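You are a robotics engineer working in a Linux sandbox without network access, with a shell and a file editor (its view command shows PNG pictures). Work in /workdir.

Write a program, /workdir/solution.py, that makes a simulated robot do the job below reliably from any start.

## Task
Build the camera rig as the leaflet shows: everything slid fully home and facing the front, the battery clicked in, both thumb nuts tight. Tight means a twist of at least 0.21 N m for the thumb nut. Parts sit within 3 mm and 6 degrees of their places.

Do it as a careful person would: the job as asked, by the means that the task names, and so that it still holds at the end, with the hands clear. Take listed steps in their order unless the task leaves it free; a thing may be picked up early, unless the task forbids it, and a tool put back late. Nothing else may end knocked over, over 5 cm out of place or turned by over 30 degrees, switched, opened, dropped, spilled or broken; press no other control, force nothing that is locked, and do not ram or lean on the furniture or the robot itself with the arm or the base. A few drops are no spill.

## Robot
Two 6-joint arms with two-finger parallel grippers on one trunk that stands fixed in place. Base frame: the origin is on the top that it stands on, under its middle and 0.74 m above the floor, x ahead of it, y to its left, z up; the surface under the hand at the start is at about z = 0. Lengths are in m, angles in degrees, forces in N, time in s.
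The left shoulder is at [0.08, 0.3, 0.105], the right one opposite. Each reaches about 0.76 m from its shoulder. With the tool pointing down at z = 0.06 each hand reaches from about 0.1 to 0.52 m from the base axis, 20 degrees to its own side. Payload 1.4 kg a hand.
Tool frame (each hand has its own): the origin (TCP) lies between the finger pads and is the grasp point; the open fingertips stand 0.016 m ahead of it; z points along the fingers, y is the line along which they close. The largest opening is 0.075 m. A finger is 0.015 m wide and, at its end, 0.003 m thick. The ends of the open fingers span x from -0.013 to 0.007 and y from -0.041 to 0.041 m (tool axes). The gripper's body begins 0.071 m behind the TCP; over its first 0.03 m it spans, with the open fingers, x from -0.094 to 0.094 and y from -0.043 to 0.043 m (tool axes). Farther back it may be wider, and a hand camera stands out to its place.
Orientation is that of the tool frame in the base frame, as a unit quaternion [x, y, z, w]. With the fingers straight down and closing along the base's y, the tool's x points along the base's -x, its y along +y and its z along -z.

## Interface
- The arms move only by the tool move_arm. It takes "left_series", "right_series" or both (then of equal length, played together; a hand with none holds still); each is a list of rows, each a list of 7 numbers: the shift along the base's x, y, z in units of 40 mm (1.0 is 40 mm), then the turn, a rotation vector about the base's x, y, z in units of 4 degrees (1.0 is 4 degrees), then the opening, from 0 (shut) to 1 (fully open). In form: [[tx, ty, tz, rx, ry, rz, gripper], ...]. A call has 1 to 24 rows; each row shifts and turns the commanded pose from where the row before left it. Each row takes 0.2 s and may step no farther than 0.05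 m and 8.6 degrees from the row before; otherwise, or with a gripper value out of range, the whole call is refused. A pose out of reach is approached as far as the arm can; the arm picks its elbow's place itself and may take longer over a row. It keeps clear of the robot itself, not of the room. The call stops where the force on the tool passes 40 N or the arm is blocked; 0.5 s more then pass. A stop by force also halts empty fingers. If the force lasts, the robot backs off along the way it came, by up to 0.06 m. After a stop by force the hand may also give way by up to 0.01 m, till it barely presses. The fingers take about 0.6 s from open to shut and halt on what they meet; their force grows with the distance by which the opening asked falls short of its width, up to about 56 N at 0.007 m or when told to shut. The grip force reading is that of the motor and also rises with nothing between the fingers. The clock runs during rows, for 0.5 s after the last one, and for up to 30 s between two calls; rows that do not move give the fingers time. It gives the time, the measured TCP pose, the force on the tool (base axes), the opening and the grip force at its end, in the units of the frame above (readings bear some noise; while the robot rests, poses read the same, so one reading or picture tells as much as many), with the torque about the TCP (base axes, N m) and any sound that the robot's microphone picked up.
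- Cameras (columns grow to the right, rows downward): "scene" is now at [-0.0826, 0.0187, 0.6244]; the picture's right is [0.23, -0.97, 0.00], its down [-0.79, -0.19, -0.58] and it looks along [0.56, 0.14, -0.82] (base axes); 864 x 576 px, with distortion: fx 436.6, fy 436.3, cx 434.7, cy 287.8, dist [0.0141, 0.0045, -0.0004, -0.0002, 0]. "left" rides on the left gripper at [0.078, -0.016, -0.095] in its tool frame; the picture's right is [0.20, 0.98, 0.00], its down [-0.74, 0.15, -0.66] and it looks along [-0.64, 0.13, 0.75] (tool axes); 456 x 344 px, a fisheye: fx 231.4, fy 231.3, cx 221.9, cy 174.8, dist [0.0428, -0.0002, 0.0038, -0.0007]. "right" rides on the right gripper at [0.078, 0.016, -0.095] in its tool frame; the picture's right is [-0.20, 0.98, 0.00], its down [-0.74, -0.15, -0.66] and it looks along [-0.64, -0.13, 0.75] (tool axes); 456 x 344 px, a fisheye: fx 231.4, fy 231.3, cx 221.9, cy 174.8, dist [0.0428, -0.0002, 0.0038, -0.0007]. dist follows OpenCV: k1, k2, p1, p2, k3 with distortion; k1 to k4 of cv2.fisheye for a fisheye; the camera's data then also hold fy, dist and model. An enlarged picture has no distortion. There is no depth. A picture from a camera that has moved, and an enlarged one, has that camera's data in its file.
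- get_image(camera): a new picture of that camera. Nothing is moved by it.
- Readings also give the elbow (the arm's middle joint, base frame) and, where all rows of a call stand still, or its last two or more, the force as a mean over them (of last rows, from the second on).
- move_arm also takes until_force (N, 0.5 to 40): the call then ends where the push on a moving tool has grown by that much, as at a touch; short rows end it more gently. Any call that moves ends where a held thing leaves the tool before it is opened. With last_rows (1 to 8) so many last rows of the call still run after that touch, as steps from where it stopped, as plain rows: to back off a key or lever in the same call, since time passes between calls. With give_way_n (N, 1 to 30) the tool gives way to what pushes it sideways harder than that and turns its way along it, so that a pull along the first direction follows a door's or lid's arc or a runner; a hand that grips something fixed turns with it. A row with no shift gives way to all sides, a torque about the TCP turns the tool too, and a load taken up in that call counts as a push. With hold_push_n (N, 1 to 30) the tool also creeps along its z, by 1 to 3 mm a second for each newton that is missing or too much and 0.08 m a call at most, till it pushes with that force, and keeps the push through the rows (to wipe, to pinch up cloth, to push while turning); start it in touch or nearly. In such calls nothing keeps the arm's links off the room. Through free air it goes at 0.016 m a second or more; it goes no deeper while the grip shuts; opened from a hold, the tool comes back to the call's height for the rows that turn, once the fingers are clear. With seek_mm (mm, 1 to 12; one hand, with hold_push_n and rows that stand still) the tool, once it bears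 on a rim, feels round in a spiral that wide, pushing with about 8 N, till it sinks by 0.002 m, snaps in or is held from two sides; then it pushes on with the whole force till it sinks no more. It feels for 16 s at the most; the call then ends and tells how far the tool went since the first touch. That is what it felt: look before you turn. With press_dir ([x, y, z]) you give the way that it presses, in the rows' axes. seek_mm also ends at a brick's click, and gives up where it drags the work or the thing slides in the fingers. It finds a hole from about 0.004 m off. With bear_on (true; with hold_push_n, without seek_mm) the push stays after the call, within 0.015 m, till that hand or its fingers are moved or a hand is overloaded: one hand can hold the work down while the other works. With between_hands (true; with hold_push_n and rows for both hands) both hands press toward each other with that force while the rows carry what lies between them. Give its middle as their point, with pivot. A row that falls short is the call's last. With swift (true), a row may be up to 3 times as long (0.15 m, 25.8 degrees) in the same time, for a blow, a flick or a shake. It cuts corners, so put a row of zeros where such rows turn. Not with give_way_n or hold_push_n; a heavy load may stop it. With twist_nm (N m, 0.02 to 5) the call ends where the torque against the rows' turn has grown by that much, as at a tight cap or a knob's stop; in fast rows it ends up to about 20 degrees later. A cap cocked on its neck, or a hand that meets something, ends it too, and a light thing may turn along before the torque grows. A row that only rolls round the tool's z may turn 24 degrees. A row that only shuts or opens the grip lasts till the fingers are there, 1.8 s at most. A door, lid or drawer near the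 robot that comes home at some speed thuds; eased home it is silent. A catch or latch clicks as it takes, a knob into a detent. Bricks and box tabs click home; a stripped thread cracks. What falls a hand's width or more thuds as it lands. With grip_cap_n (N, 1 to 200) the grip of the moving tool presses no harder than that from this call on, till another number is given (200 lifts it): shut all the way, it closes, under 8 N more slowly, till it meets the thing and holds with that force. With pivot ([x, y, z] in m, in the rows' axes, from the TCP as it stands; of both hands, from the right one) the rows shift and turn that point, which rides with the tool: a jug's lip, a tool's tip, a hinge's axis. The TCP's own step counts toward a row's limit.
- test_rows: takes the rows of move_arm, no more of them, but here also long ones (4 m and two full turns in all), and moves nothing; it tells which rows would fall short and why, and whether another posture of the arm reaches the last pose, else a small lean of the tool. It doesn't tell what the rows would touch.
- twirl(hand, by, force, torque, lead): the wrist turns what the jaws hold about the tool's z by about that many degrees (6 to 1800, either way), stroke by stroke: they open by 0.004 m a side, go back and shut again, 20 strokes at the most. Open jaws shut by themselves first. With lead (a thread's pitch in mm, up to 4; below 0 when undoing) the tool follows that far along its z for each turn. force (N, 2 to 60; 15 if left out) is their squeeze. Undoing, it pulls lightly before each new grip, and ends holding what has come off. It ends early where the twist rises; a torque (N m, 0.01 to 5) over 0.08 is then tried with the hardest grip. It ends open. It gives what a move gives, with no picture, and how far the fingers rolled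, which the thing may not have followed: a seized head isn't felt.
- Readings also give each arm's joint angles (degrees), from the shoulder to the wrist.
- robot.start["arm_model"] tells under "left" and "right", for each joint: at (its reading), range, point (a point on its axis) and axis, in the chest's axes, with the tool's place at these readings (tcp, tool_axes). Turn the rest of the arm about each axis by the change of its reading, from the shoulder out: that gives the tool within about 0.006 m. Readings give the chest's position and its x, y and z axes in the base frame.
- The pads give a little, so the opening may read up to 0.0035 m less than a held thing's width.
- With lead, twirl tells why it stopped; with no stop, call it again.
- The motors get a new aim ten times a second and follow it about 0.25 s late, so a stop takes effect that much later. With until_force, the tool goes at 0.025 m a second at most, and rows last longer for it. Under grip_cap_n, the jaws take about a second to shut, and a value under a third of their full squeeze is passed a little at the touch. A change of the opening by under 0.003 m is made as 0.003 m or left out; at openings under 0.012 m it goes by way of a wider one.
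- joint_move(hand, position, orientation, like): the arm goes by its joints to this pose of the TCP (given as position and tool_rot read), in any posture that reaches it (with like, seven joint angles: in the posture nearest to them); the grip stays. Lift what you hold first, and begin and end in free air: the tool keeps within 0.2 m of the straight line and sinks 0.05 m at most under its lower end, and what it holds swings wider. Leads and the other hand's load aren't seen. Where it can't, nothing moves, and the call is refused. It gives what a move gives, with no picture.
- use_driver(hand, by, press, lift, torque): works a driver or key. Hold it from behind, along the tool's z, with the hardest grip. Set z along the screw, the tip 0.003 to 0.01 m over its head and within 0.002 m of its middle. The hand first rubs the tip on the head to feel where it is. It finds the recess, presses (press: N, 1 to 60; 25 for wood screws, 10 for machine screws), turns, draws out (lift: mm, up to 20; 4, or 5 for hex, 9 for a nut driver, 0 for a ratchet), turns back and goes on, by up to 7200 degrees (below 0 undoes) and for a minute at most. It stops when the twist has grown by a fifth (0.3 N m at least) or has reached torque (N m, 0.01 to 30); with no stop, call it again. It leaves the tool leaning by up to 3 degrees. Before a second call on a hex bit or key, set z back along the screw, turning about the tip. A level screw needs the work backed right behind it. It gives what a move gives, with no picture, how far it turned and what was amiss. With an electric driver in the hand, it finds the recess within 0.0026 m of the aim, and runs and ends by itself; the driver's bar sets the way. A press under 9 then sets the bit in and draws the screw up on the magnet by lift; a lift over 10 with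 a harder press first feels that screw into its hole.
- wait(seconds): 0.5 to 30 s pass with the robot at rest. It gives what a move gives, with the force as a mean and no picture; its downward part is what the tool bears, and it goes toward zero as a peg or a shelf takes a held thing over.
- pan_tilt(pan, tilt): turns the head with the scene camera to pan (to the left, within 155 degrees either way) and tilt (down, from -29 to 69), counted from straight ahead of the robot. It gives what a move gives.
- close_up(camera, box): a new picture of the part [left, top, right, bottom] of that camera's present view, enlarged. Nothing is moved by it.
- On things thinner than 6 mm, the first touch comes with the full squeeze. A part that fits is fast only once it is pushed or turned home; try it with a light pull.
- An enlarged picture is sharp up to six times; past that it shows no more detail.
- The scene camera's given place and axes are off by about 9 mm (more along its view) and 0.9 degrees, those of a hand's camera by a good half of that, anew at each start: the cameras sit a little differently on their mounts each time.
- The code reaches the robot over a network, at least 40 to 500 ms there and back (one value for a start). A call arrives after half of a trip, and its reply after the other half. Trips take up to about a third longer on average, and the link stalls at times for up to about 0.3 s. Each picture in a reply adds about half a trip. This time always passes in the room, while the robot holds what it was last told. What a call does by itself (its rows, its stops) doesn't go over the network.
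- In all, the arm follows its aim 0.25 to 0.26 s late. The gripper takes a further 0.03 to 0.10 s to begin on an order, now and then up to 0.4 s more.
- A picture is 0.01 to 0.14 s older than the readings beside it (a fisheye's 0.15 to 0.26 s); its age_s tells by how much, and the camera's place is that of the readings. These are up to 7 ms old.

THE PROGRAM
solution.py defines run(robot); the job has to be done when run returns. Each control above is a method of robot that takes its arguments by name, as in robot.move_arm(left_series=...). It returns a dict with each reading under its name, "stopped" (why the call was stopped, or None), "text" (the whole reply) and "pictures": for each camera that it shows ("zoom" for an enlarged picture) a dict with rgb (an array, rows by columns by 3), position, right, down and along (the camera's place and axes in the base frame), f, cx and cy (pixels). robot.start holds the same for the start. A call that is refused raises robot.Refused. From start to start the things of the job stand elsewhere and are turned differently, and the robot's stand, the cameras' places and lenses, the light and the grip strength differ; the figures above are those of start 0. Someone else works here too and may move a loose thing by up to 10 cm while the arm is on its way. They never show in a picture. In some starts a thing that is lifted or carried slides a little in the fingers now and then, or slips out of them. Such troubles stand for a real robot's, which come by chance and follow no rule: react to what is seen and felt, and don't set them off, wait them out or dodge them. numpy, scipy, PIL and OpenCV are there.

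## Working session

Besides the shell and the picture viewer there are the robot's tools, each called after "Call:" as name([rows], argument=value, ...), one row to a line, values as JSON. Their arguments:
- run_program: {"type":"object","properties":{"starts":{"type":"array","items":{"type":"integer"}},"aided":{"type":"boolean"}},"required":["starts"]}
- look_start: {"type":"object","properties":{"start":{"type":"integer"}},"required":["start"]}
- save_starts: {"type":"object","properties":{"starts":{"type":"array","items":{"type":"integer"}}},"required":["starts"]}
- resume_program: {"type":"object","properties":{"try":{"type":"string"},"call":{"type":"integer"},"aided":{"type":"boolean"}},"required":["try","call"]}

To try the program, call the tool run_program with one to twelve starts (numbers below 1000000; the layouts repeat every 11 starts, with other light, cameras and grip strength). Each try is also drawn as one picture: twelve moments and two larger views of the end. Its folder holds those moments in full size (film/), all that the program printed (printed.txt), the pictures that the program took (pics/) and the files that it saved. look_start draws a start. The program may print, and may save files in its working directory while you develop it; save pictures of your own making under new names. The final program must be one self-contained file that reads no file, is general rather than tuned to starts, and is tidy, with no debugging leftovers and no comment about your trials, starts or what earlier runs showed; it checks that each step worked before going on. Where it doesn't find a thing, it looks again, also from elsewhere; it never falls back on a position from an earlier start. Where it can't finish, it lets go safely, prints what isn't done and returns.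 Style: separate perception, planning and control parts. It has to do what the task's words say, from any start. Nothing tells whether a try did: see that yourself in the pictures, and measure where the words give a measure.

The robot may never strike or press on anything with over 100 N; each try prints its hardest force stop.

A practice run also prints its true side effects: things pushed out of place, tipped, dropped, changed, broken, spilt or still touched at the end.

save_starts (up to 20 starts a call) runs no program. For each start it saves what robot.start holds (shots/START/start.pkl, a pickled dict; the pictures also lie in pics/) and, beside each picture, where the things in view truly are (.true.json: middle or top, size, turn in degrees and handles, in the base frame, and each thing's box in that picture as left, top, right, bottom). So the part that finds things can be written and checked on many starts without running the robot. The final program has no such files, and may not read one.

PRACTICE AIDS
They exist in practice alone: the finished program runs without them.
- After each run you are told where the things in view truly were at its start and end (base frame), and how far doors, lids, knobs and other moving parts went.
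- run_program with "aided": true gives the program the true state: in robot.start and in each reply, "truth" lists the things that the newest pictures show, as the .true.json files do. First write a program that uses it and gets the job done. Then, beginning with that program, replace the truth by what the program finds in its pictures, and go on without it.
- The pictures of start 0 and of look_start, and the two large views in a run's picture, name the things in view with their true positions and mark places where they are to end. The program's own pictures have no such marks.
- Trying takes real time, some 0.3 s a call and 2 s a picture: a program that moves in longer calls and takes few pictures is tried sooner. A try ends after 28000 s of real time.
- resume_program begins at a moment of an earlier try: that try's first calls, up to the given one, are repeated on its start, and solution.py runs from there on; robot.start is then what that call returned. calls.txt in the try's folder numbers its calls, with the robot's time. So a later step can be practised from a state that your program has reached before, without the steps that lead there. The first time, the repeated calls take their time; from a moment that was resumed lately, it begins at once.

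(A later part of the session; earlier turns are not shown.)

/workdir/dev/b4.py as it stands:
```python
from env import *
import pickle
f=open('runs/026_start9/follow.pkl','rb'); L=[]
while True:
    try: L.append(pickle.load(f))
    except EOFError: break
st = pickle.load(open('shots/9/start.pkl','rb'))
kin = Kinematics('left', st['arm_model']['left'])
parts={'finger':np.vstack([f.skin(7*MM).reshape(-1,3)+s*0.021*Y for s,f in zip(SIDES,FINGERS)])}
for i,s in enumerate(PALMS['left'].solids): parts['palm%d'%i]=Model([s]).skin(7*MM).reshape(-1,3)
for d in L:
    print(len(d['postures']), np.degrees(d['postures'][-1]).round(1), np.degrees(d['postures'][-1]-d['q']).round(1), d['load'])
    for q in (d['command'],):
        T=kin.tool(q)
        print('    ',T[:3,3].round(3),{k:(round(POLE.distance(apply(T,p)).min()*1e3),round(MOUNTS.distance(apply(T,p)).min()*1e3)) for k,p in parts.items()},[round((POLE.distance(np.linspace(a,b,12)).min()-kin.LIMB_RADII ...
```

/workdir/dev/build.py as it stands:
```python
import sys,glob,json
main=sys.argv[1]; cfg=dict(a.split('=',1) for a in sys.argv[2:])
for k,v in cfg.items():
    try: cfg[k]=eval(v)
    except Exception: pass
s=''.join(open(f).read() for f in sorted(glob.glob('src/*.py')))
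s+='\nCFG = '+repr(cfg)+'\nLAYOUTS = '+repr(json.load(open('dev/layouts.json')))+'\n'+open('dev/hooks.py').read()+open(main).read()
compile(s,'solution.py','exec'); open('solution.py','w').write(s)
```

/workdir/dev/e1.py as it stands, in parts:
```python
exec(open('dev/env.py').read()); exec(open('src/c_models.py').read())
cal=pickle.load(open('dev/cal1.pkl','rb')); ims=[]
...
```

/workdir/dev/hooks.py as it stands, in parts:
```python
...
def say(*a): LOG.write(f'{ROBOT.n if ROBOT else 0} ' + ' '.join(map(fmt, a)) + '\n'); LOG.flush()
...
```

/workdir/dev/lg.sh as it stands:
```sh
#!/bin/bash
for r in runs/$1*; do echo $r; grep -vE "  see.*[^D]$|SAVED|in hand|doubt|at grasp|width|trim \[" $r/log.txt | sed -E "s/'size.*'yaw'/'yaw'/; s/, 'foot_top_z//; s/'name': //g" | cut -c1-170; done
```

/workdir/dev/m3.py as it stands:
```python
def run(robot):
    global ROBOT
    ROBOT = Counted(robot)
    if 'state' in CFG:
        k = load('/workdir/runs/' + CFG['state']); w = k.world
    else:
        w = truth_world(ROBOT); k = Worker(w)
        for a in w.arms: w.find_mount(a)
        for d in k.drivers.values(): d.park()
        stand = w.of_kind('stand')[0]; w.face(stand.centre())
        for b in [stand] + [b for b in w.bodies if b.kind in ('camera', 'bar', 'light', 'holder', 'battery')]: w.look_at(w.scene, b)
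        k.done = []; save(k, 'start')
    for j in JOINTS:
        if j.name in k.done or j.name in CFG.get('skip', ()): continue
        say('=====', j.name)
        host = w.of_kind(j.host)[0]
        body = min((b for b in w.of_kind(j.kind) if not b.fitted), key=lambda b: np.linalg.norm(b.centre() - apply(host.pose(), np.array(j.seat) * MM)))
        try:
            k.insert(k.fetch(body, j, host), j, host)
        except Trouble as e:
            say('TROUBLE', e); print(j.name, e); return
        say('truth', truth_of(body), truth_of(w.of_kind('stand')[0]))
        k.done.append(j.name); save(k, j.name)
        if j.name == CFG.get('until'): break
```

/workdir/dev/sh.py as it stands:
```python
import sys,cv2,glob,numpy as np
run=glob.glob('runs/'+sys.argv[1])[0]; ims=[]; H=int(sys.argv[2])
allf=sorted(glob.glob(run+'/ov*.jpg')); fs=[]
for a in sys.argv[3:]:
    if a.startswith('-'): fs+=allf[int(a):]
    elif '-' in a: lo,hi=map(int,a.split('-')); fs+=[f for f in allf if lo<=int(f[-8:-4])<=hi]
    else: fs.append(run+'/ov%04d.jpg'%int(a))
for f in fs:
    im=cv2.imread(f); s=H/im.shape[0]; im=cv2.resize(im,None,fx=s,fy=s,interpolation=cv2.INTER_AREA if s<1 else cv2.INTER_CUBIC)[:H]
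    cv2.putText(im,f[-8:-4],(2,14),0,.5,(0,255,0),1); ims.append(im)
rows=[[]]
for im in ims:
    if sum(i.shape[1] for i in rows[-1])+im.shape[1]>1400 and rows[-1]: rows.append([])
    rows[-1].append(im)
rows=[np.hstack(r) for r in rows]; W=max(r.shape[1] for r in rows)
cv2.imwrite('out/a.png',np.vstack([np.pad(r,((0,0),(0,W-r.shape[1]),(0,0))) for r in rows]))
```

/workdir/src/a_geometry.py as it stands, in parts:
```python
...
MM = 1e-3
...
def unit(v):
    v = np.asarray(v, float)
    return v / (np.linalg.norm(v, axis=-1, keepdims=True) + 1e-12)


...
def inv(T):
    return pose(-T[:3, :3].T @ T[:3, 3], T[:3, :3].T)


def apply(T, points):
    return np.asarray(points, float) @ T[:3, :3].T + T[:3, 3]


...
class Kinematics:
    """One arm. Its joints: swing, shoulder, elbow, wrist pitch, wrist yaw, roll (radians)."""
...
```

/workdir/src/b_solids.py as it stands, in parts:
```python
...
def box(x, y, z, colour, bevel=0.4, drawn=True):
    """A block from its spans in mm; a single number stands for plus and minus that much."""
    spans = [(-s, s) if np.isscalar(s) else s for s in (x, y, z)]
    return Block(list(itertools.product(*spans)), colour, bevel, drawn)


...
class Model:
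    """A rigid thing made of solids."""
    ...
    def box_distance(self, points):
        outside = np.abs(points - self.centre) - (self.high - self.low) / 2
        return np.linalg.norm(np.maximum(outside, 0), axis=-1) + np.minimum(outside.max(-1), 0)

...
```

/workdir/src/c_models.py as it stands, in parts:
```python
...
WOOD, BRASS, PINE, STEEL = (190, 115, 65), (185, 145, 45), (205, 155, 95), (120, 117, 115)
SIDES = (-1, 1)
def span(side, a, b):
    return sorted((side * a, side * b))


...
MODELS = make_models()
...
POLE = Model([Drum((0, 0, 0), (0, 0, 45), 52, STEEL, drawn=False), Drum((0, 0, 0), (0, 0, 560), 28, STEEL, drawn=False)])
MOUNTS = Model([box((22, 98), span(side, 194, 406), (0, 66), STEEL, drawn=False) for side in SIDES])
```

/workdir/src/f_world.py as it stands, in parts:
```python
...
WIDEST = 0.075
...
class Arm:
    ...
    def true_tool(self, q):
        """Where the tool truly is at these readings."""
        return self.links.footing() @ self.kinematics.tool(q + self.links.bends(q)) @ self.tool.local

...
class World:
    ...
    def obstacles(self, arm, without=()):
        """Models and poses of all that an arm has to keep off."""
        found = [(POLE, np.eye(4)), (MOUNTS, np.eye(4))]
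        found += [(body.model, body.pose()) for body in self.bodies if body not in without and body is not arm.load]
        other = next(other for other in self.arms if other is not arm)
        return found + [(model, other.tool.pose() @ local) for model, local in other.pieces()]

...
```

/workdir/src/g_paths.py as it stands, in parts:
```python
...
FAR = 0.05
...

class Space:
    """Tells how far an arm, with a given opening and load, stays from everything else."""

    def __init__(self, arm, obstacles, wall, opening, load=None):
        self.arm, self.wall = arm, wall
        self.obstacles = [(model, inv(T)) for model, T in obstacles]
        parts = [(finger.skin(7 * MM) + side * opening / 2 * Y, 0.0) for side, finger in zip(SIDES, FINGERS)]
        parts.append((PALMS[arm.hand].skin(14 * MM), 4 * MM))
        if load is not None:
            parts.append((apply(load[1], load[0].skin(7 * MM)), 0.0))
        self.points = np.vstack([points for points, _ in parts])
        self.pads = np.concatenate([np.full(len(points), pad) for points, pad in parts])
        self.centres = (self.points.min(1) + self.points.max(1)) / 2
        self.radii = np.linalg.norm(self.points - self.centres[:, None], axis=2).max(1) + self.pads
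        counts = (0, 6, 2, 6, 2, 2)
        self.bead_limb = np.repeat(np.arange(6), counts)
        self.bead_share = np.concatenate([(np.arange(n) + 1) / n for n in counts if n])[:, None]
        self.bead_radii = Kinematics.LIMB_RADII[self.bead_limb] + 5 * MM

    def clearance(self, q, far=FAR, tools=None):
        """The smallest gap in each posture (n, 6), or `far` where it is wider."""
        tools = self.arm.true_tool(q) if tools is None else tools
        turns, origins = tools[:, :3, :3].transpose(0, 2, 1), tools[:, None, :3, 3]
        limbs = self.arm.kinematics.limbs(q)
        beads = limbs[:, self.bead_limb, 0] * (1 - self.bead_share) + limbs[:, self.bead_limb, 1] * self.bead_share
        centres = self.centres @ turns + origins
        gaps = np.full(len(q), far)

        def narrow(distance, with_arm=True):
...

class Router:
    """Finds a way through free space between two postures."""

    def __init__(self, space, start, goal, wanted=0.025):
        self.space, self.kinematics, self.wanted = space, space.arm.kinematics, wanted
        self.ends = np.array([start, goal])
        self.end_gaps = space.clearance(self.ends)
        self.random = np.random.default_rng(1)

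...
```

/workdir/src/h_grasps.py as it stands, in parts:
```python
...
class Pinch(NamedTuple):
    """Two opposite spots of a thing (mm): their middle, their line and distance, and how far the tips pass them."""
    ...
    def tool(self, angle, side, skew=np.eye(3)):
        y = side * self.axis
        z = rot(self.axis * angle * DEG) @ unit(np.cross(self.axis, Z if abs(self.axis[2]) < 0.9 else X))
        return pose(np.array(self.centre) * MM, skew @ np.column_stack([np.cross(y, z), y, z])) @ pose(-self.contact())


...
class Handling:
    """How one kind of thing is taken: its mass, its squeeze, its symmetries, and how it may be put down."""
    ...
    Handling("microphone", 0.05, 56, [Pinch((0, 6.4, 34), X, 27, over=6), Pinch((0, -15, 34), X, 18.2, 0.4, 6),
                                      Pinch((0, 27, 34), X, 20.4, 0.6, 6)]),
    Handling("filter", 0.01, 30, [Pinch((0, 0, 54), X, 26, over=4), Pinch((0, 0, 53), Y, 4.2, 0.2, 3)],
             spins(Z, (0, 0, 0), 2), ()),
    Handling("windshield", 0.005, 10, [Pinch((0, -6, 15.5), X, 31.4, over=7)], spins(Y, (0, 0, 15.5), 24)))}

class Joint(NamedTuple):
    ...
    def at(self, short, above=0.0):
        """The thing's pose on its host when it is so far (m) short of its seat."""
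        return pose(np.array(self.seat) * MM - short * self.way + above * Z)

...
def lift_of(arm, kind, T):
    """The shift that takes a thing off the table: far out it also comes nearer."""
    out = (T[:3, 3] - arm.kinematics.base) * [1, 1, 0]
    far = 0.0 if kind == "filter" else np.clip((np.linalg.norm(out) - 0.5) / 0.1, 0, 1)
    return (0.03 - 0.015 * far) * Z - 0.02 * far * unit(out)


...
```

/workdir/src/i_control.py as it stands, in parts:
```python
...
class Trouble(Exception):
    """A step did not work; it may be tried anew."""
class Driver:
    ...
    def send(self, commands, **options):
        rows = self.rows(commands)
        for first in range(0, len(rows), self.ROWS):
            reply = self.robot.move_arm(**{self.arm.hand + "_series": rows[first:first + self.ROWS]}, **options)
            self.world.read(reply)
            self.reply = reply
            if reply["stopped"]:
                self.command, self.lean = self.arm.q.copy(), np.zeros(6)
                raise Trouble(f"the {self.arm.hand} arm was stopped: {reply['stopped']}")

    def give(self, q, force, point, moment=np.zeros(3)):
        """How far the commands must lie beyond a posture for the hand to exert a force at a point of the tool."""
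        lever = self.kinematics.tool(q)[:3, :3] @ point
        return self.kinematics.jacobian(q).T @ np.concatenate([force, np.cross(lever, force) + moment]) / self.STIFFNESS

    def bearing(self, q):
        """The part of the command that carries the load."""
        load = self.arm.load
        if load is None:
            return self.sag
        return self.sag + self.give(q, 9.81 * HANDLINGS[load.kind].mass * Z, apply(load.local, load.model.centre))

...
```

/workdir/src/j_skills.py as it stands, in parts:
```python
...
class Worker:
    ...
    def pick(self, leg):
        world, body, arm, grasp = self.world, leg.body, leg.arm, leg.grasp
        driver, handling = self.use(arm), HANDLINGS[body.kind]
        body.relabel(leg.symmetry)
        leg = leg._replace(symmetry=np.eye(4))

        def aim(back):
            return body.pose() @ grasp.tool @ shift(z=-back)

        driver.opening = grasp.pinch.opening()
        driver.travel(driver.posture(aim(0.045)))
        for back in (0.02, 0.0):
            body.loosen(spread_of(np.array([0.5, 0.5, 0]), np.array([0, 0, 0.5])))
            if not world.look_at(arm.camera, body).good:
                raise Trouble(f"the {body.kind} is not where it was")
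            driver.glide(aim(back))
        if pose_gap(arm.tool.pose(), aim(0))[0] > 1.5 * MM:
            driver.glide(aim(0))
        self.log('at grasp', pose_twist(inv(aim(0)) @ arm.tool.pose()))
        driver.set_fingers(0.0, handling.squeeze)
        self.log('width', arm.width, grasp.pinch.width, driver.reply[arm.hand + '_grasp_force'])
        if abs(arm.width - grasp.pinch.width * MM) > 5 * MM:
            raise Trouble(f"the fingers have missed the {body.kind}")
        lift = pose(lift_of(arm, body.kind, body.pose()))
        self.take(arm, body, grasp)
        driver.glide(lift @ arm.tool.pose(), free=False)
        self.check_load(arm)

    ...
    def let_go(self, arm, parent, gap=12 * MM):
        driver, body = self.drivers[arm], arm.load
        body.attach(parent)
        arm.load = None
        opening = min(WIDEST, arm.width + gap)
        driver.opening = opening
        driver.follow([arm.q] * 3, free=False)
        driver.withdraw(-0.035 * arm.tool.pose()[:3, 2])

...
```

```bash
cd /workdir; python3 - <<'E'
s=open('src/f_world.py').read()
s=s.replace("found = [(POLE, np.eye(4)), (MOUNTS, np.eye(4))]","found = [(POLE, np.eye(4))]")
open('src/f_world.py','w').write(s)
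s=open('src/g_paths.py').read()
a=s.index("    def clearance(self"); b=s.index("class Router")
s=s[:a]+'''    def narrow(self, gaps, tools, centres, distance):
        """Lowers the gaps to those that the hand and its load leave to a distance field."""
        rough = distance(centres, gaps.max() + self.radii) - self.radii
        postures, groups = np.nonzero(rough < gaps[:, None])
        if len(postures):
            points = self.points[groups] @ tools[postures, :3, :3].transpose(0, 2, 1) + tools[postures, None, :3, 3]
            np.minimum.at(gaps, postures, distance(points, gaps.max() + 4 * MM).min(1) - self.pads[groups])

    def clearance(self, q, far=FAR):
        """The smallest gap in each posture (n, 6), or `far` where it is wider."""
        tools, read = self.arm.true_tool(q), self.arm.kinematics.tool(q)
        centres, read_centres = [self.centres @ T[:, :3, :3].transpose(0, 2, 1) + T[:, None, :3, 3] for T in (tools, read)]
        limbs = self.arm.kinematics.limbs(q)
        beads = limbs[:, self.bead_limb, 0] * (1 - self.bead_share) + limbs[:, self.bead_limb, 1] * self.bead_share
        everything = np.concatenate([beads, centres], 1).reshape(-1, 3)
        low, high = everything.min(0), everything.max(0)
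        fields = [lambda points, _: points[..., 2], lambda points, _: points @ self.wall[:3] + self.wall[3]]
        fields += [field for field, middle, radius in self.obstacles
                   if np.linalg.norm(middle - np.clip(middle, low, high)) < radius + far + 0.06]
        gaps = np.full(len(q), far)
        for distance in fields:
            np.minimum(gaps, (distance(beads, far + 0.06) - self.bead_radii).min(1), out=gaps)
            self.narrow(gaps, tools, centres, distance)
        for mount in MOUNTS:
            self.narrow(gaps, read, read_centres, distance_field(mount, np.eye(4)))
        for limb in (0, 1):
            start, along = limbs[:, None, limb, 0], limbs[:, None, limb, 1] - limbs[:, None, limb, 0]
            share = np.clip(((centres - start) * along).sum(2) / (along * along).sum(2), 0, 1)[..., None]
            own = np.linalg.norm(centres - start - share * along, axis=2) - Kinematics.LIMB_RADII[limb]
            np.minimum(gaps, (own - 0.7 * self.radii).min(1), out=gaps)
        return gaps


'''+s[b:]
s=s.replace('''class Space:''','''def distance_field(model, T):
    """The distance of points from a placed model; it is rough beyond `within`."""
    back = inv(T)

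    def distance(points, within):
        local = apply(back, points)
        found = model.box_distance(local)
        near = found < within
        if near.any():
            found[near] = model.distance(local[near])
        return found

    return distance


class Space:''')
s=s.replace("self.obstacles = [(model, inv(T)) for model, T in obstacles]","self.obstacles = [(distance_field(model, T), apply(T, model.centre), model.radius) for model, T in obstacles]")
open('src/g_paths.py','w').write(s)
s=open('src/c_models.py').read()
s=s.replace("MOUNTS = Model([box((22, 98), span(side, 194, 406), (0, 66), STEEL, drawn=False) for side in SIDES])","MOUNTS = [Model([box((20, 100), span(side, 193, 407), (0, 66), STEEL, drawn=False)]) for side in SIDES]")
open('src/c_models.py','w').write(s)
s=open('src/h_grasps.py').read()
s=s.replace("Pinch((0, 27, 34), X, 20.4, 0.6, 6)]","Pinch((0, 27, 34), X, 20.4, 0.6, 6), Pinch((0, -31, 34), X, 18.2, 0.8, 6)]")
open('src/h_grasps.py','w').write(s)
E
python3 dev/build.py dev/m3.py state=023_start9/state_light.pkl "skip=('left nut','right nut')"
```

```text
(no output)
```

Call:
resume_program(try="023_start9", call=468, aided=true)

```text
start 9: the program ran to its end; ended at 892 s after 13 calls; force stops 0; side effects: vr mic is still touched; picture: runs/027_start9/film.png
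truly, at the start (base frame, m): rig stand middle [0.397, 0.092, 0.082], turned -133.0 degrees; compact camera middle [0.572, 0.258, 0.035], turned -150.0 degrees; lens hood middle [0.717, 0.306, 0.025], turned -55.0 degrees; wooden grip middle [0.711, 0.232, 0.048], turned 6.0 degrees; wooden grip middle [0.217, -0.159, 0.048], turned 76.0 degrees; top bar middle [0.298, 0.388, 0.009], turned -136.0 degrees; camera light middle [0.116, -0.125, 0.03], turned -169.0 degrees; colour filter middle [0.216, -0.034, 0.034], turned -131.0 degrees; shotgun microphone middle [0.021, -0.186, 0.024], turned 134.0 degrees; foam windshield middle [0.208, 0.216, 0.015], turned -60.0 degrees; camera battery middle [0.351, 0.227, 0.022], turned -129.0 degrees; thumb nut middle [0.389, 0.302, 0.008], turned -10.0 degrees; thumb nut middle [0.246, 0.135, 0.008], turned -4.0 degrees; filter holder middle [0.216, -0.034, 0.011], turned -131.0 degrees; rig leaflet middle [0.575, -0.08, 0.273], turned -135.0 degrees
truly, at the end (base frame, m): rig stand middle [0.397, 0.092, 0.082], turned -133.0 degrees; compact camera middle [0.389, 0.101, 0.075], turned -134.0 degrees; lens hood middle [0.362, 0.126, 0.079], turned -134.0 degrees; wooden grip middle [0.473, 0.165, 0.087], turned 107.0 degrees; wooden grip middle [0.329, 0.012, 0.088], turned 136.0 degrees; top bar middle [0.394, 0.097, 0.144], turned -133.0 degrees; camera light middle [0.432, 0.123, 0.177], turned -131.0 degrees; colour filter middle [0.216, -0.034, 0.034], turned -131.0 degrees; shotgun microphone middle [0.338, 0.055, 0.171], turned -138.0 degrees; foam windshield middle [0.208, 0.216, 0.015], turned -60.0 degrees; camera battery middle [0.382, 0.069, 0.113], turned -134.0 degrees; thumb nut middle [0.473, 0.165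, 0.154], turned -78.0 degrees; thumb nut middle [0.246, 0.135, 0.008], turned -4.0 degrees; filter holder middle [0.216, -0.034, 0.011], turned -131.0 degrees; rig leaflet middle [0.575, -0.08, 0.273], turned -135.0 degrees
microphone the left arm has met something
```

```bash
cd /workdir; dev/lg.sh 027
```

```text
runs/027_start9
468 ===== microphone
468 leg microphone [('l', (0, -31, 34), False, 50, 1.3), ('l', (0, -31, 34), False, 50, 1.3)]
477    text: left hand out of reach, approached as far as the arm can: row 1 (row 1: the arm would meet the robot's body; short by 0.005 m and 1.0 degrees)
481 TROUBLE the left arm has met something
```

```bash
cd /workdir; tail -12 runs/027_start9/log.txt | cut -c1-200; sed -i 's/026_start9/027_start9/; s/round(MOUNTS.distance/round(MOUNTS[0].distance/' dev/b4.py; python3 dev/b4.py; tail -14 runs/027_start9/calls.txt
```

```text
468 ===== microphone
468 leg microphone [('l', (0, -31, 34), False, 50, 1.3), ('l', (0, -31, 34), False, 50, 1.3)]
471      see l microphone 1.13 256mm [-0.1 -0.3 -0.8 -0.8 0.3 0.3] 
473      see l microphone 1.17 217mm [-0.0 -0.1 -0.3 -0.2 0.1 0.1] 
475 at grasp [0.4 1.6 -1.0 -0.1 -0.1 -0.0]
476 width 0.0166 18.2 52.3
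477    text: left hand out of reach, approached as far as the arm can: row 1 (row 1: the arm would meet the robot's body; short by 0.005 m and 1.0 degrees)
478      see l microphone 1.15 157mm [0.7 1.0 -0.1 -0.1 -0.9 0.0] 
478 in hand 1.147 [0.6 0.9 -0.1 -0.0 -0.8 -0.0] [0.3 0.8 0.5 0.4 0.6 0.6]
481 TROUBLE the left arm has met something
43 [-76.2  18.6 104.5  27.5 -41.   48.8] [ 0.2 -0.4  0.8 -0.5 -0.2  0.3] None
     [ 0.08 -0.13  0.06] {'finger': (68, 34), 'palm0': (77, 80), 'palm1': (107, 122), 'palm2': (93, 109), 'palm3': (111, 145), 'palm4': (96, 158)} [193, 142, 111, 62, 77, 100]
4 [-79.   21.2 105.   22.  -39.   45.4] [-0.2 -0.3  0.5 -0.3  0.4 -0.2] None
     [ 0.07 -0.14  0.04] {'finger': (60, 20), 'palm0': (65, 56), 'palm1': (107, 102), 'palm2': (92, 86), 'palm3': (96, 124), 'palm4': (82, 142)} [192, 130, 97, 49, 65, 92]
3 [-80.9  23.8 104.7  18.4 -37.8  43.3] [-0.2  0.2  0.1 -0.2  0.1 -0.2] None
     [ 0.06 -0.15  0.03] {'finger': (57, 10), 'palm0': (60, 38), 'palm1': (108, 85), 'palm2': (91, 68), 'palm3': (86, 108), 'palm4': (74, 129)} [192, 119, 84, 38, 58, 87]
1 [-80.8  23.8 104.7  18.3 -37.9  43.3] [-0.1 -0.   0.1 -0.   0.1 -0.2] None
     [ 0.05 -0.15  0.03] {'finger': (56, 9), 'palm0': (59, 37), 'palm1': (109, 85), 'palm2': (91, 68), 'palm3': (85, 107), 'palm4': (74, 128)} [192, 119, 83, 38, 57, 87]
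4 [-80.6  21.4 100.9  24.2 -37.9  43.2] [ 0.1 -2.4 -2.7  4.7  0.1  0. ] microphone
     [ 0.06 -0.17  0.08] {'finger': (85, 5), 'palm0': (86, 67), 'palm1': (113, 131), 'palm2': (96, 104), 'palm3': (103, 126), 'palm4': (87, 122)} [192, 133, 103, 42, 60, 92]
60 [-34.3 -20.6 117.   35.2  -5.4   7.4] [ 1.   1.7 -6.6  8.   3.9  1.2] microphone
     [0.33 0.11 0.19] {'finger': (249, 372), 'palm0': (245, 380), 'palm1': (279, 433), 'palm2': (241, 413), 'palm3': (251, 414), 'palm4': (241, 399)} [200, 209, 262, 215, 220, 240]
468 857.8 s close_up
469 864.1 s move_arm
470 868.9 s move_arm
471 869.1 s close_up
472 870.9 s move_arm
473 871.2 s close_up
474 872.9 s move_arm
475 874.0 s move_arm
476 875.5 s move_arm
477 876.6 s move_arm
478 876.9 s close_up
479 882.9 s move_arm
480 888.4 s move_arm
481 891.8 s move_arm
```

```bash
cd /workdir; python3 - <<'E'
s=open('src/h_grasps.py').read()
s=s.replace('''    """The shift that takes a thing off the table: far out it also comes nearer."""
''','''    """The shift that takes a thing off the table: far out it also comes nearer, beside an arm's mount it leaves that."""
    for mount in MOUNTS:
        if mount.box_distance(apply(T, MODELS[kind].corners)).min() < 0.01:
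            return 0.025 * Z + 0.03 * unit((T[:3, 3] - mount.centre) * [1, 1, 0])
''')
open('src/h_grasps.py','w').write(s)
s=open('src/i_control.py').read()
s=s.replace('''                raise Trouble(f"the {self.arm.hand} arm was stopped: {reply['stopped']}")
''','''                raise Trouble(f"the {self.arm.hand} arm was stopped: {reply['stopped']}")
            if "out of reach" in reply["text"]:
                self.say(list(reply))
                self.command = self.arm.q + self.lean * self.friction + self.bearing(self.arm.q)
                raise Trouble(f"the {self.arm.hand} arm fell short")
''')
open('src/i_control.py','w').write(s)
E
python3 dev/build.py dev/m3.py state=023_start9/state_light.pkl "skip=('left nut','right nut')"
```

```text
(no output)
```

Call:
resume_program(try="023_start9", call=468, aided=true)

```text
start 9: the program ran to its end; ended at 966 s after 66 calls; force stops 0; side effects: vr muff is still touched; picture: runs/028_start9/film.png
truly, at the start (base frame, m): rig stand middle [0.397, 0.092, 0.082], turned -133.0 degrees; compact camera middle [0.572, 0.258, 0.035], turned -150.0 degrees; lens hood middle [0.717, 0.306, 0.025], turned -55.0 degrees; wooden grip middle [0.711, 0.232, 0.048], turned 6.0 degrees; wooden grip middle [0.217, -0.159, 0.048], turned 76.0 degrees; top bar middle [0.298, 0.388, 0.009], turned -136.0 degrees; camera light middle [0.116, -0.125, 0.03], turned -169.0 degrees; colour filter middle [0.216, -0.034, 0.034], turned -131.0 degrees; shotgun microphone middle [0.021, -0.186, 0.024], turned 134.0 degrees; foam windshield middle [0.208, 0.216, 0.015], turned -60.0 degrees; camera battery middle [0.351, 0.227, 0.022], turned -129.0 degrees; thumb nut middle [0.389, 0.302,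 0.008], turned -10.0 degrees; thumb nut middle [0.246, 0.135, 0.008], turned -4.0 degrees; filter holder middle [0.216, -0.034, 0.011], turned -131.0 degrees; rig leaflet middle [0.575, -0.08, 0.273], turned -135.0 degrees
truly, at the end (base frame, m): rig stand middle [0.397, 0.092, 0.082], turned -133.0 degrees; compact camera middle [0.389, 0.101, 0.075], turned -134.0 degrees; lens hood middle [0.362, 0.126, 0.079], turned -134.0 degrees; wooden grip middle [0.473, 0.165, 0.087], turned 107.0 degrees; wooden grip middle [0.329, 0.012, 0.088], turned 137.0 degrees; top bar middle [0.394, 0.097, 0.144], turned -133.0 degrees; camera light middle [0.432, 0.123, 0.177], turned -132.0 degrees; colour filter middle [0.426, 0.128, 0.195], turned -132.0 degrees; shotgun microphone middle [0.367, 0.06, 0.171], turned -134.0 degrees; foam windshield middle [0.205, 0.22, 0.015], turned -59.0 degrees; camera battery middle [0.382, 0.069, 0.113], turned -134.0 degrees; thumb nut middle [0.473, 0.165, 0.154], turned -78.0 degrees; filter holder middle [0.217, -0.035, 0.011], turned -131.0 degrees
windshield the fingers have missed the windshield
```

```bash
cd /workdir; dev/lg.sh 028
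```

```text
runs/028_start9
468 ===== microphone
468 leg microphone [('l', (0, -31, 34), False, 50, 1.3), ('l', (0, -31, 34), False, 50, 1.3)]
486      see l stand 0.00 0mm [0.0 0.0 0.0 0.0 0.0 0.0] BAD
487 hover [-0.6 -24.9 3.7 0.1 -0.1 0.2] F [-0.7  1.8  1.2]
488 down [0.0 -24.2 -0.1 0.4 -0.2 0.1] F [0.2 2.3 1.4]
489 pressed [-0.1 -27.7 -0.8 -0.4 0.1 -0.2] F [ 0.3 -0.8 -0.2]
490 slid [0.1 -0.8 0.1 -0.2 -0.3 0.0] F [ 0.6 -5.9 -2.2]
491 push 2 [0.5 -0.1 0.7 -0.1 -0.4 0.1] F [-0.  -5.7 -1.5]
492 relaxed [0.3 -0.9 -0.2 -0.2 -0.3 0.1] F [-0.1 -0.6 -0.4]
493 push 4 [0.5 0.9 1.5 0.3 -0.4 0.1] F [ 0.5 -6.9  0.3]
494 relaxed [0.2 -0.7 -0.1 -0.1 -0.3 0.2] F [-1.9  1.7  0.9]
495 push 6 [1.0 4.2 4.5 1.4 -0.4 -0.0] F [ 0.7 -9.4  0.5]
496 relaxed [0.9 1.9 2.6 1.0 -0.4 -0.1] F [ 0.3 -0.   0.6]
500 free [-0.7 -0.7 -0.2 -0.9 0.2 0.6] F [ 0.4  0.3 -2.2]
500 truth {'shotgun microphone', 'centre': [0.367, 0.06, 0.171], 'yaw': -133.0, 'tilt': 0': [0.0, 0.164]}
500 ===== filter
500 leg filter [('l', (0, 0, 54), False, 40, 0.3), ('l', (0, 0, 54), False, 39, 0.7)]
514      see l stand 0.90 29mm [-0.3 -0.1 0.1 0.0 -0.0 0.0] BAD
515      see s stand 0.71 21mm [-0.1 -0.1 0.1 0.0 -0.0 0.0] BAD
517      see l stand 0.00 0mm [0.0 0.0 0.0 0.0 0.0 0.0] BAD
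518      see s stand 0.81 26mm [-0.1 -0.1 0.1 0.0 -0.0 0.0] BAD
518 hover [0.3 -1.5 40.2 -0.5 -0.1 -0.3] F [-1.6  4.8  4.1]
520 trimmed [0.2 0.3 41.5 0.0 -0.3 -0.2] F [-1.8  2.7  3. ]
521 peck [-1.2 -1.1 34.9 0.1 0.1 0.5] F [-0.9  2.4  2.1]
522 in [0.5 -0.2 -0.5 -0.2 -0.1 0.1] F [-0.9  1.6  3.6]
526 free [1.1 -0.7 -0.3 0.2 -0.5 0.2] F [-0.1  0.9 -1.2]
526 truth {'colour filter', 'centre': [0.426, 0.128, 0.195], 'yaw': -133.0, 'tilt': 0': [0.0, 0.164]}
526 ===== windshield
526 leg windshield [('l', (0, -6, 15.5), False, 45, 1.0), ('l', (0, -6, 15.5), False, 79, 0.8)]
534 TROUBLE the fingers have missed the windshield
```

```bash
cd /workdir; tail -6 runs/028_start9/log.txt | cut -c1-200; python3 dev/sh.py 028_start9 300 514-534
```

```text
526 leg windshield [('l', (0, -6, 15.5), False, 45, 1.0), ('l', (0, -6, 15.5), False, 79, 0.8)]
529      see l windshield 1.04 133mm [-0.6 -1.9 0.9 -0.0 0.0 0.2] 
531      see l windshield 1.08 126mm [0.0 -0.4 -0.1 -0.2 0.0 0.1] 
533 at grasp [0.3 3.2 0.8 -0.7 -0.0 0.6]
534 width 0.0236 31.4 7.2
534 TROUBLE the fingers have missed the windshield
```

View /workdir/out/a.png

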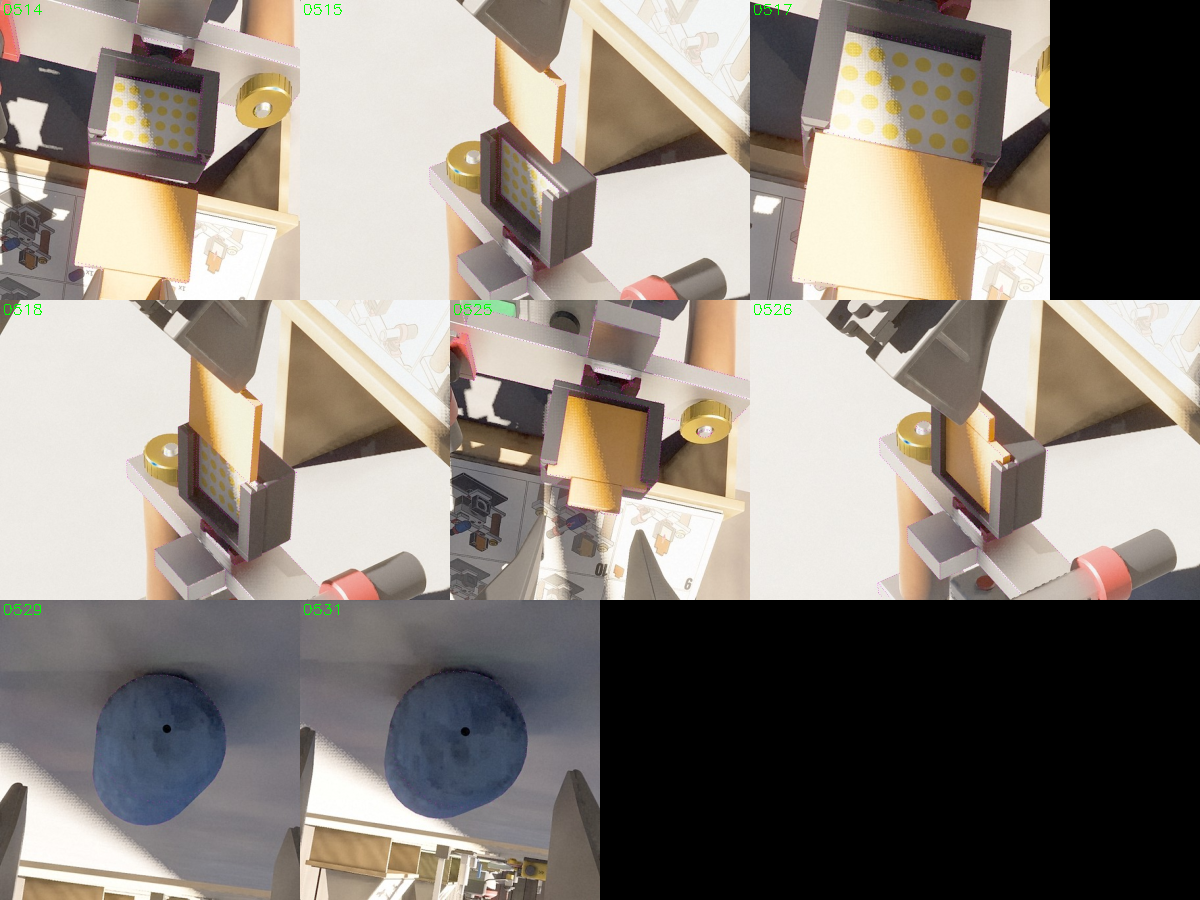

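```bash
cd /workdir; python3 - <<'E'
s=open('src/h_grasps.py').read()
s=s.replace('Handling("windshield", 0.005, 10, [Pinch((0, -6, 15.5), X, 31.4, over=7)]','Handling("windshield", 0.005, 8, [Pinch((0, -10, 15.5), X, 31.4, over=7)]')
open('src/h_grasps.py','w').write(s)
s=open('src/j_skills.py').read()
s=s.replace("if abs(arm.width - grasp.pinch.width * MM) > 5 * MM:","if abs(arm.width - grasp.pinch.width * MM) > (12 if body.kind == 'windshield' else 5) * MM:")
s=s.replace("opening = min(WIDEST, arm.width + gap)","opening = min(WIDEST, arm.width + gap + 8 * MM * (body.kind == 'windshield'))")
open('src/j_skills.py','w').write(s)
E
python3 dev/build.py dev/m3.py state=028_start9/state_filter.pkl "skip=('left nut','right nut')"
```

```text
(no output)
```

Call:
resume_program(try="028_start9", call=526, aided=true)

```text
start 9: the program ran to its end; ended at 975 s after 11 calls; force stops 0; side effects: vr muff is still touched; picture: runs/029_start9/film.png
truly, at the start (base frame, m): rig stand middle [0.397, 0.092, 0.082], turned -133.0 degrees; compact camera middle [0.572, 0.258, 0.035], turned -150.0 degrees; lens hood middle [0.717, 0.306, 0.025], turned -55.0 degrees; wooden grip middle [0.711, 0.232, 0.048], turned 6.0 degrees; wooden grip middle [0.217, -0.159, 0.048], turned 76.0 degrees; top bar middle [0.298, 0.388, 0.009], turned -136.0 degrees; camera light middle [0.116, -0.125, 0.03], turned -169.0 degrees; colour filter middle [0.216, -0.034, 0.034], turned -131.0 degrees; shotgun microphone middle [0.021, -0.186, 0.024], turned 134.0 degrees; foam windshield middle [0.208, 0.216, 0.015], turned -60.0 degrees; camera battery middle [0.351, 0.227, 0.022], turned -129.0 degrees; thumb nut middle [0.389, 0.302, 0.008], turned -10.0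 degrees; thumb nut middle [0.246, 0.135, 0.008], turned -4.0 degrees; filter holder middle [0.216, -0.034, 0.011], turned -131.0 degrees; rig leaflet middle [0.575, -0.08, 0.273], turned -135.0 degrees
truly, at the end (base frame, m): rig stand middle [0.397, 0.092, 0.082], turned -133.0 degrees; compact camera middle [0.389, 0.101, 0.075], turned -134.0 degrees; lens hood middle [0.362, 0.126, 0.079], turned -134.0 degrees; wooden grip middle [0.473, 0.165, 0.087], turned 107.0 degrees; wooden grip middle [0.329, 0.012, 0.088], turned 137.0 degrees; top bar middle [0.394, 0.097, 0.144], turned -133.0 degrees; camera light middle [0.432, 0.123, 0.177], turned -132.0 degrees; colour filter middle [0.426, 0.128, 0.195], turned -132.0 degrees; shotgun microphone middle [0.367, 0.06, 0.171], turned -134.0 degrees; foam windshield middle [0.31, 0.112, 0.18], turned -137.0 degrees; camera battery middle [0.382, 0.069, 0.113], turned -134.0 degrees; thumb nut middle [0.473, 0.165, 0.154], turned -78.0 degrees; filter holder middle [0.217, -0.035, 0.011], turned -131.0 degrees; rig leaflet middle [0.575, -0.08, 0.273], turned -135.0 degrees
windshield the left arm has met something
```

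```bash
cd /workdir; cut -c1-180 runs/029_start9/log.txt | grep -v 'see . stand\|see . bar'; python3 dev/sh.py 029_start9 300 532-580
```

```text
526 ===== windshield
526 leg windshield [('l', (0, -10, 15.5), False, 45, 1.0), ('l', (0, -10, 15.5), False, 79, 0.8)]
529      see l windshield 1.06 133mm [-0.4 -1.8 1.0 0.1 0.0 -0.0] 
531      see l windshield 1.01 124mm [0.0 -0.2 -0.1 -0.1 0.0 0.2] 
532 at grasp [0.9 -0.3 -0.5 0.5 -0.0 0.2]
533 width 0.0241 31.4 6.4
535      see l windshield 0.54 68mm [0.0 0.5 0.2 0.2 -0.0 0.0] 
535 in hand 0.5354 [0.0 0.4 0.2 0.1 -0.0 0.0] [0.4 1.0 0.7 1.9 0.9 0.9]
537 TROUBLE the left arm has met something
```

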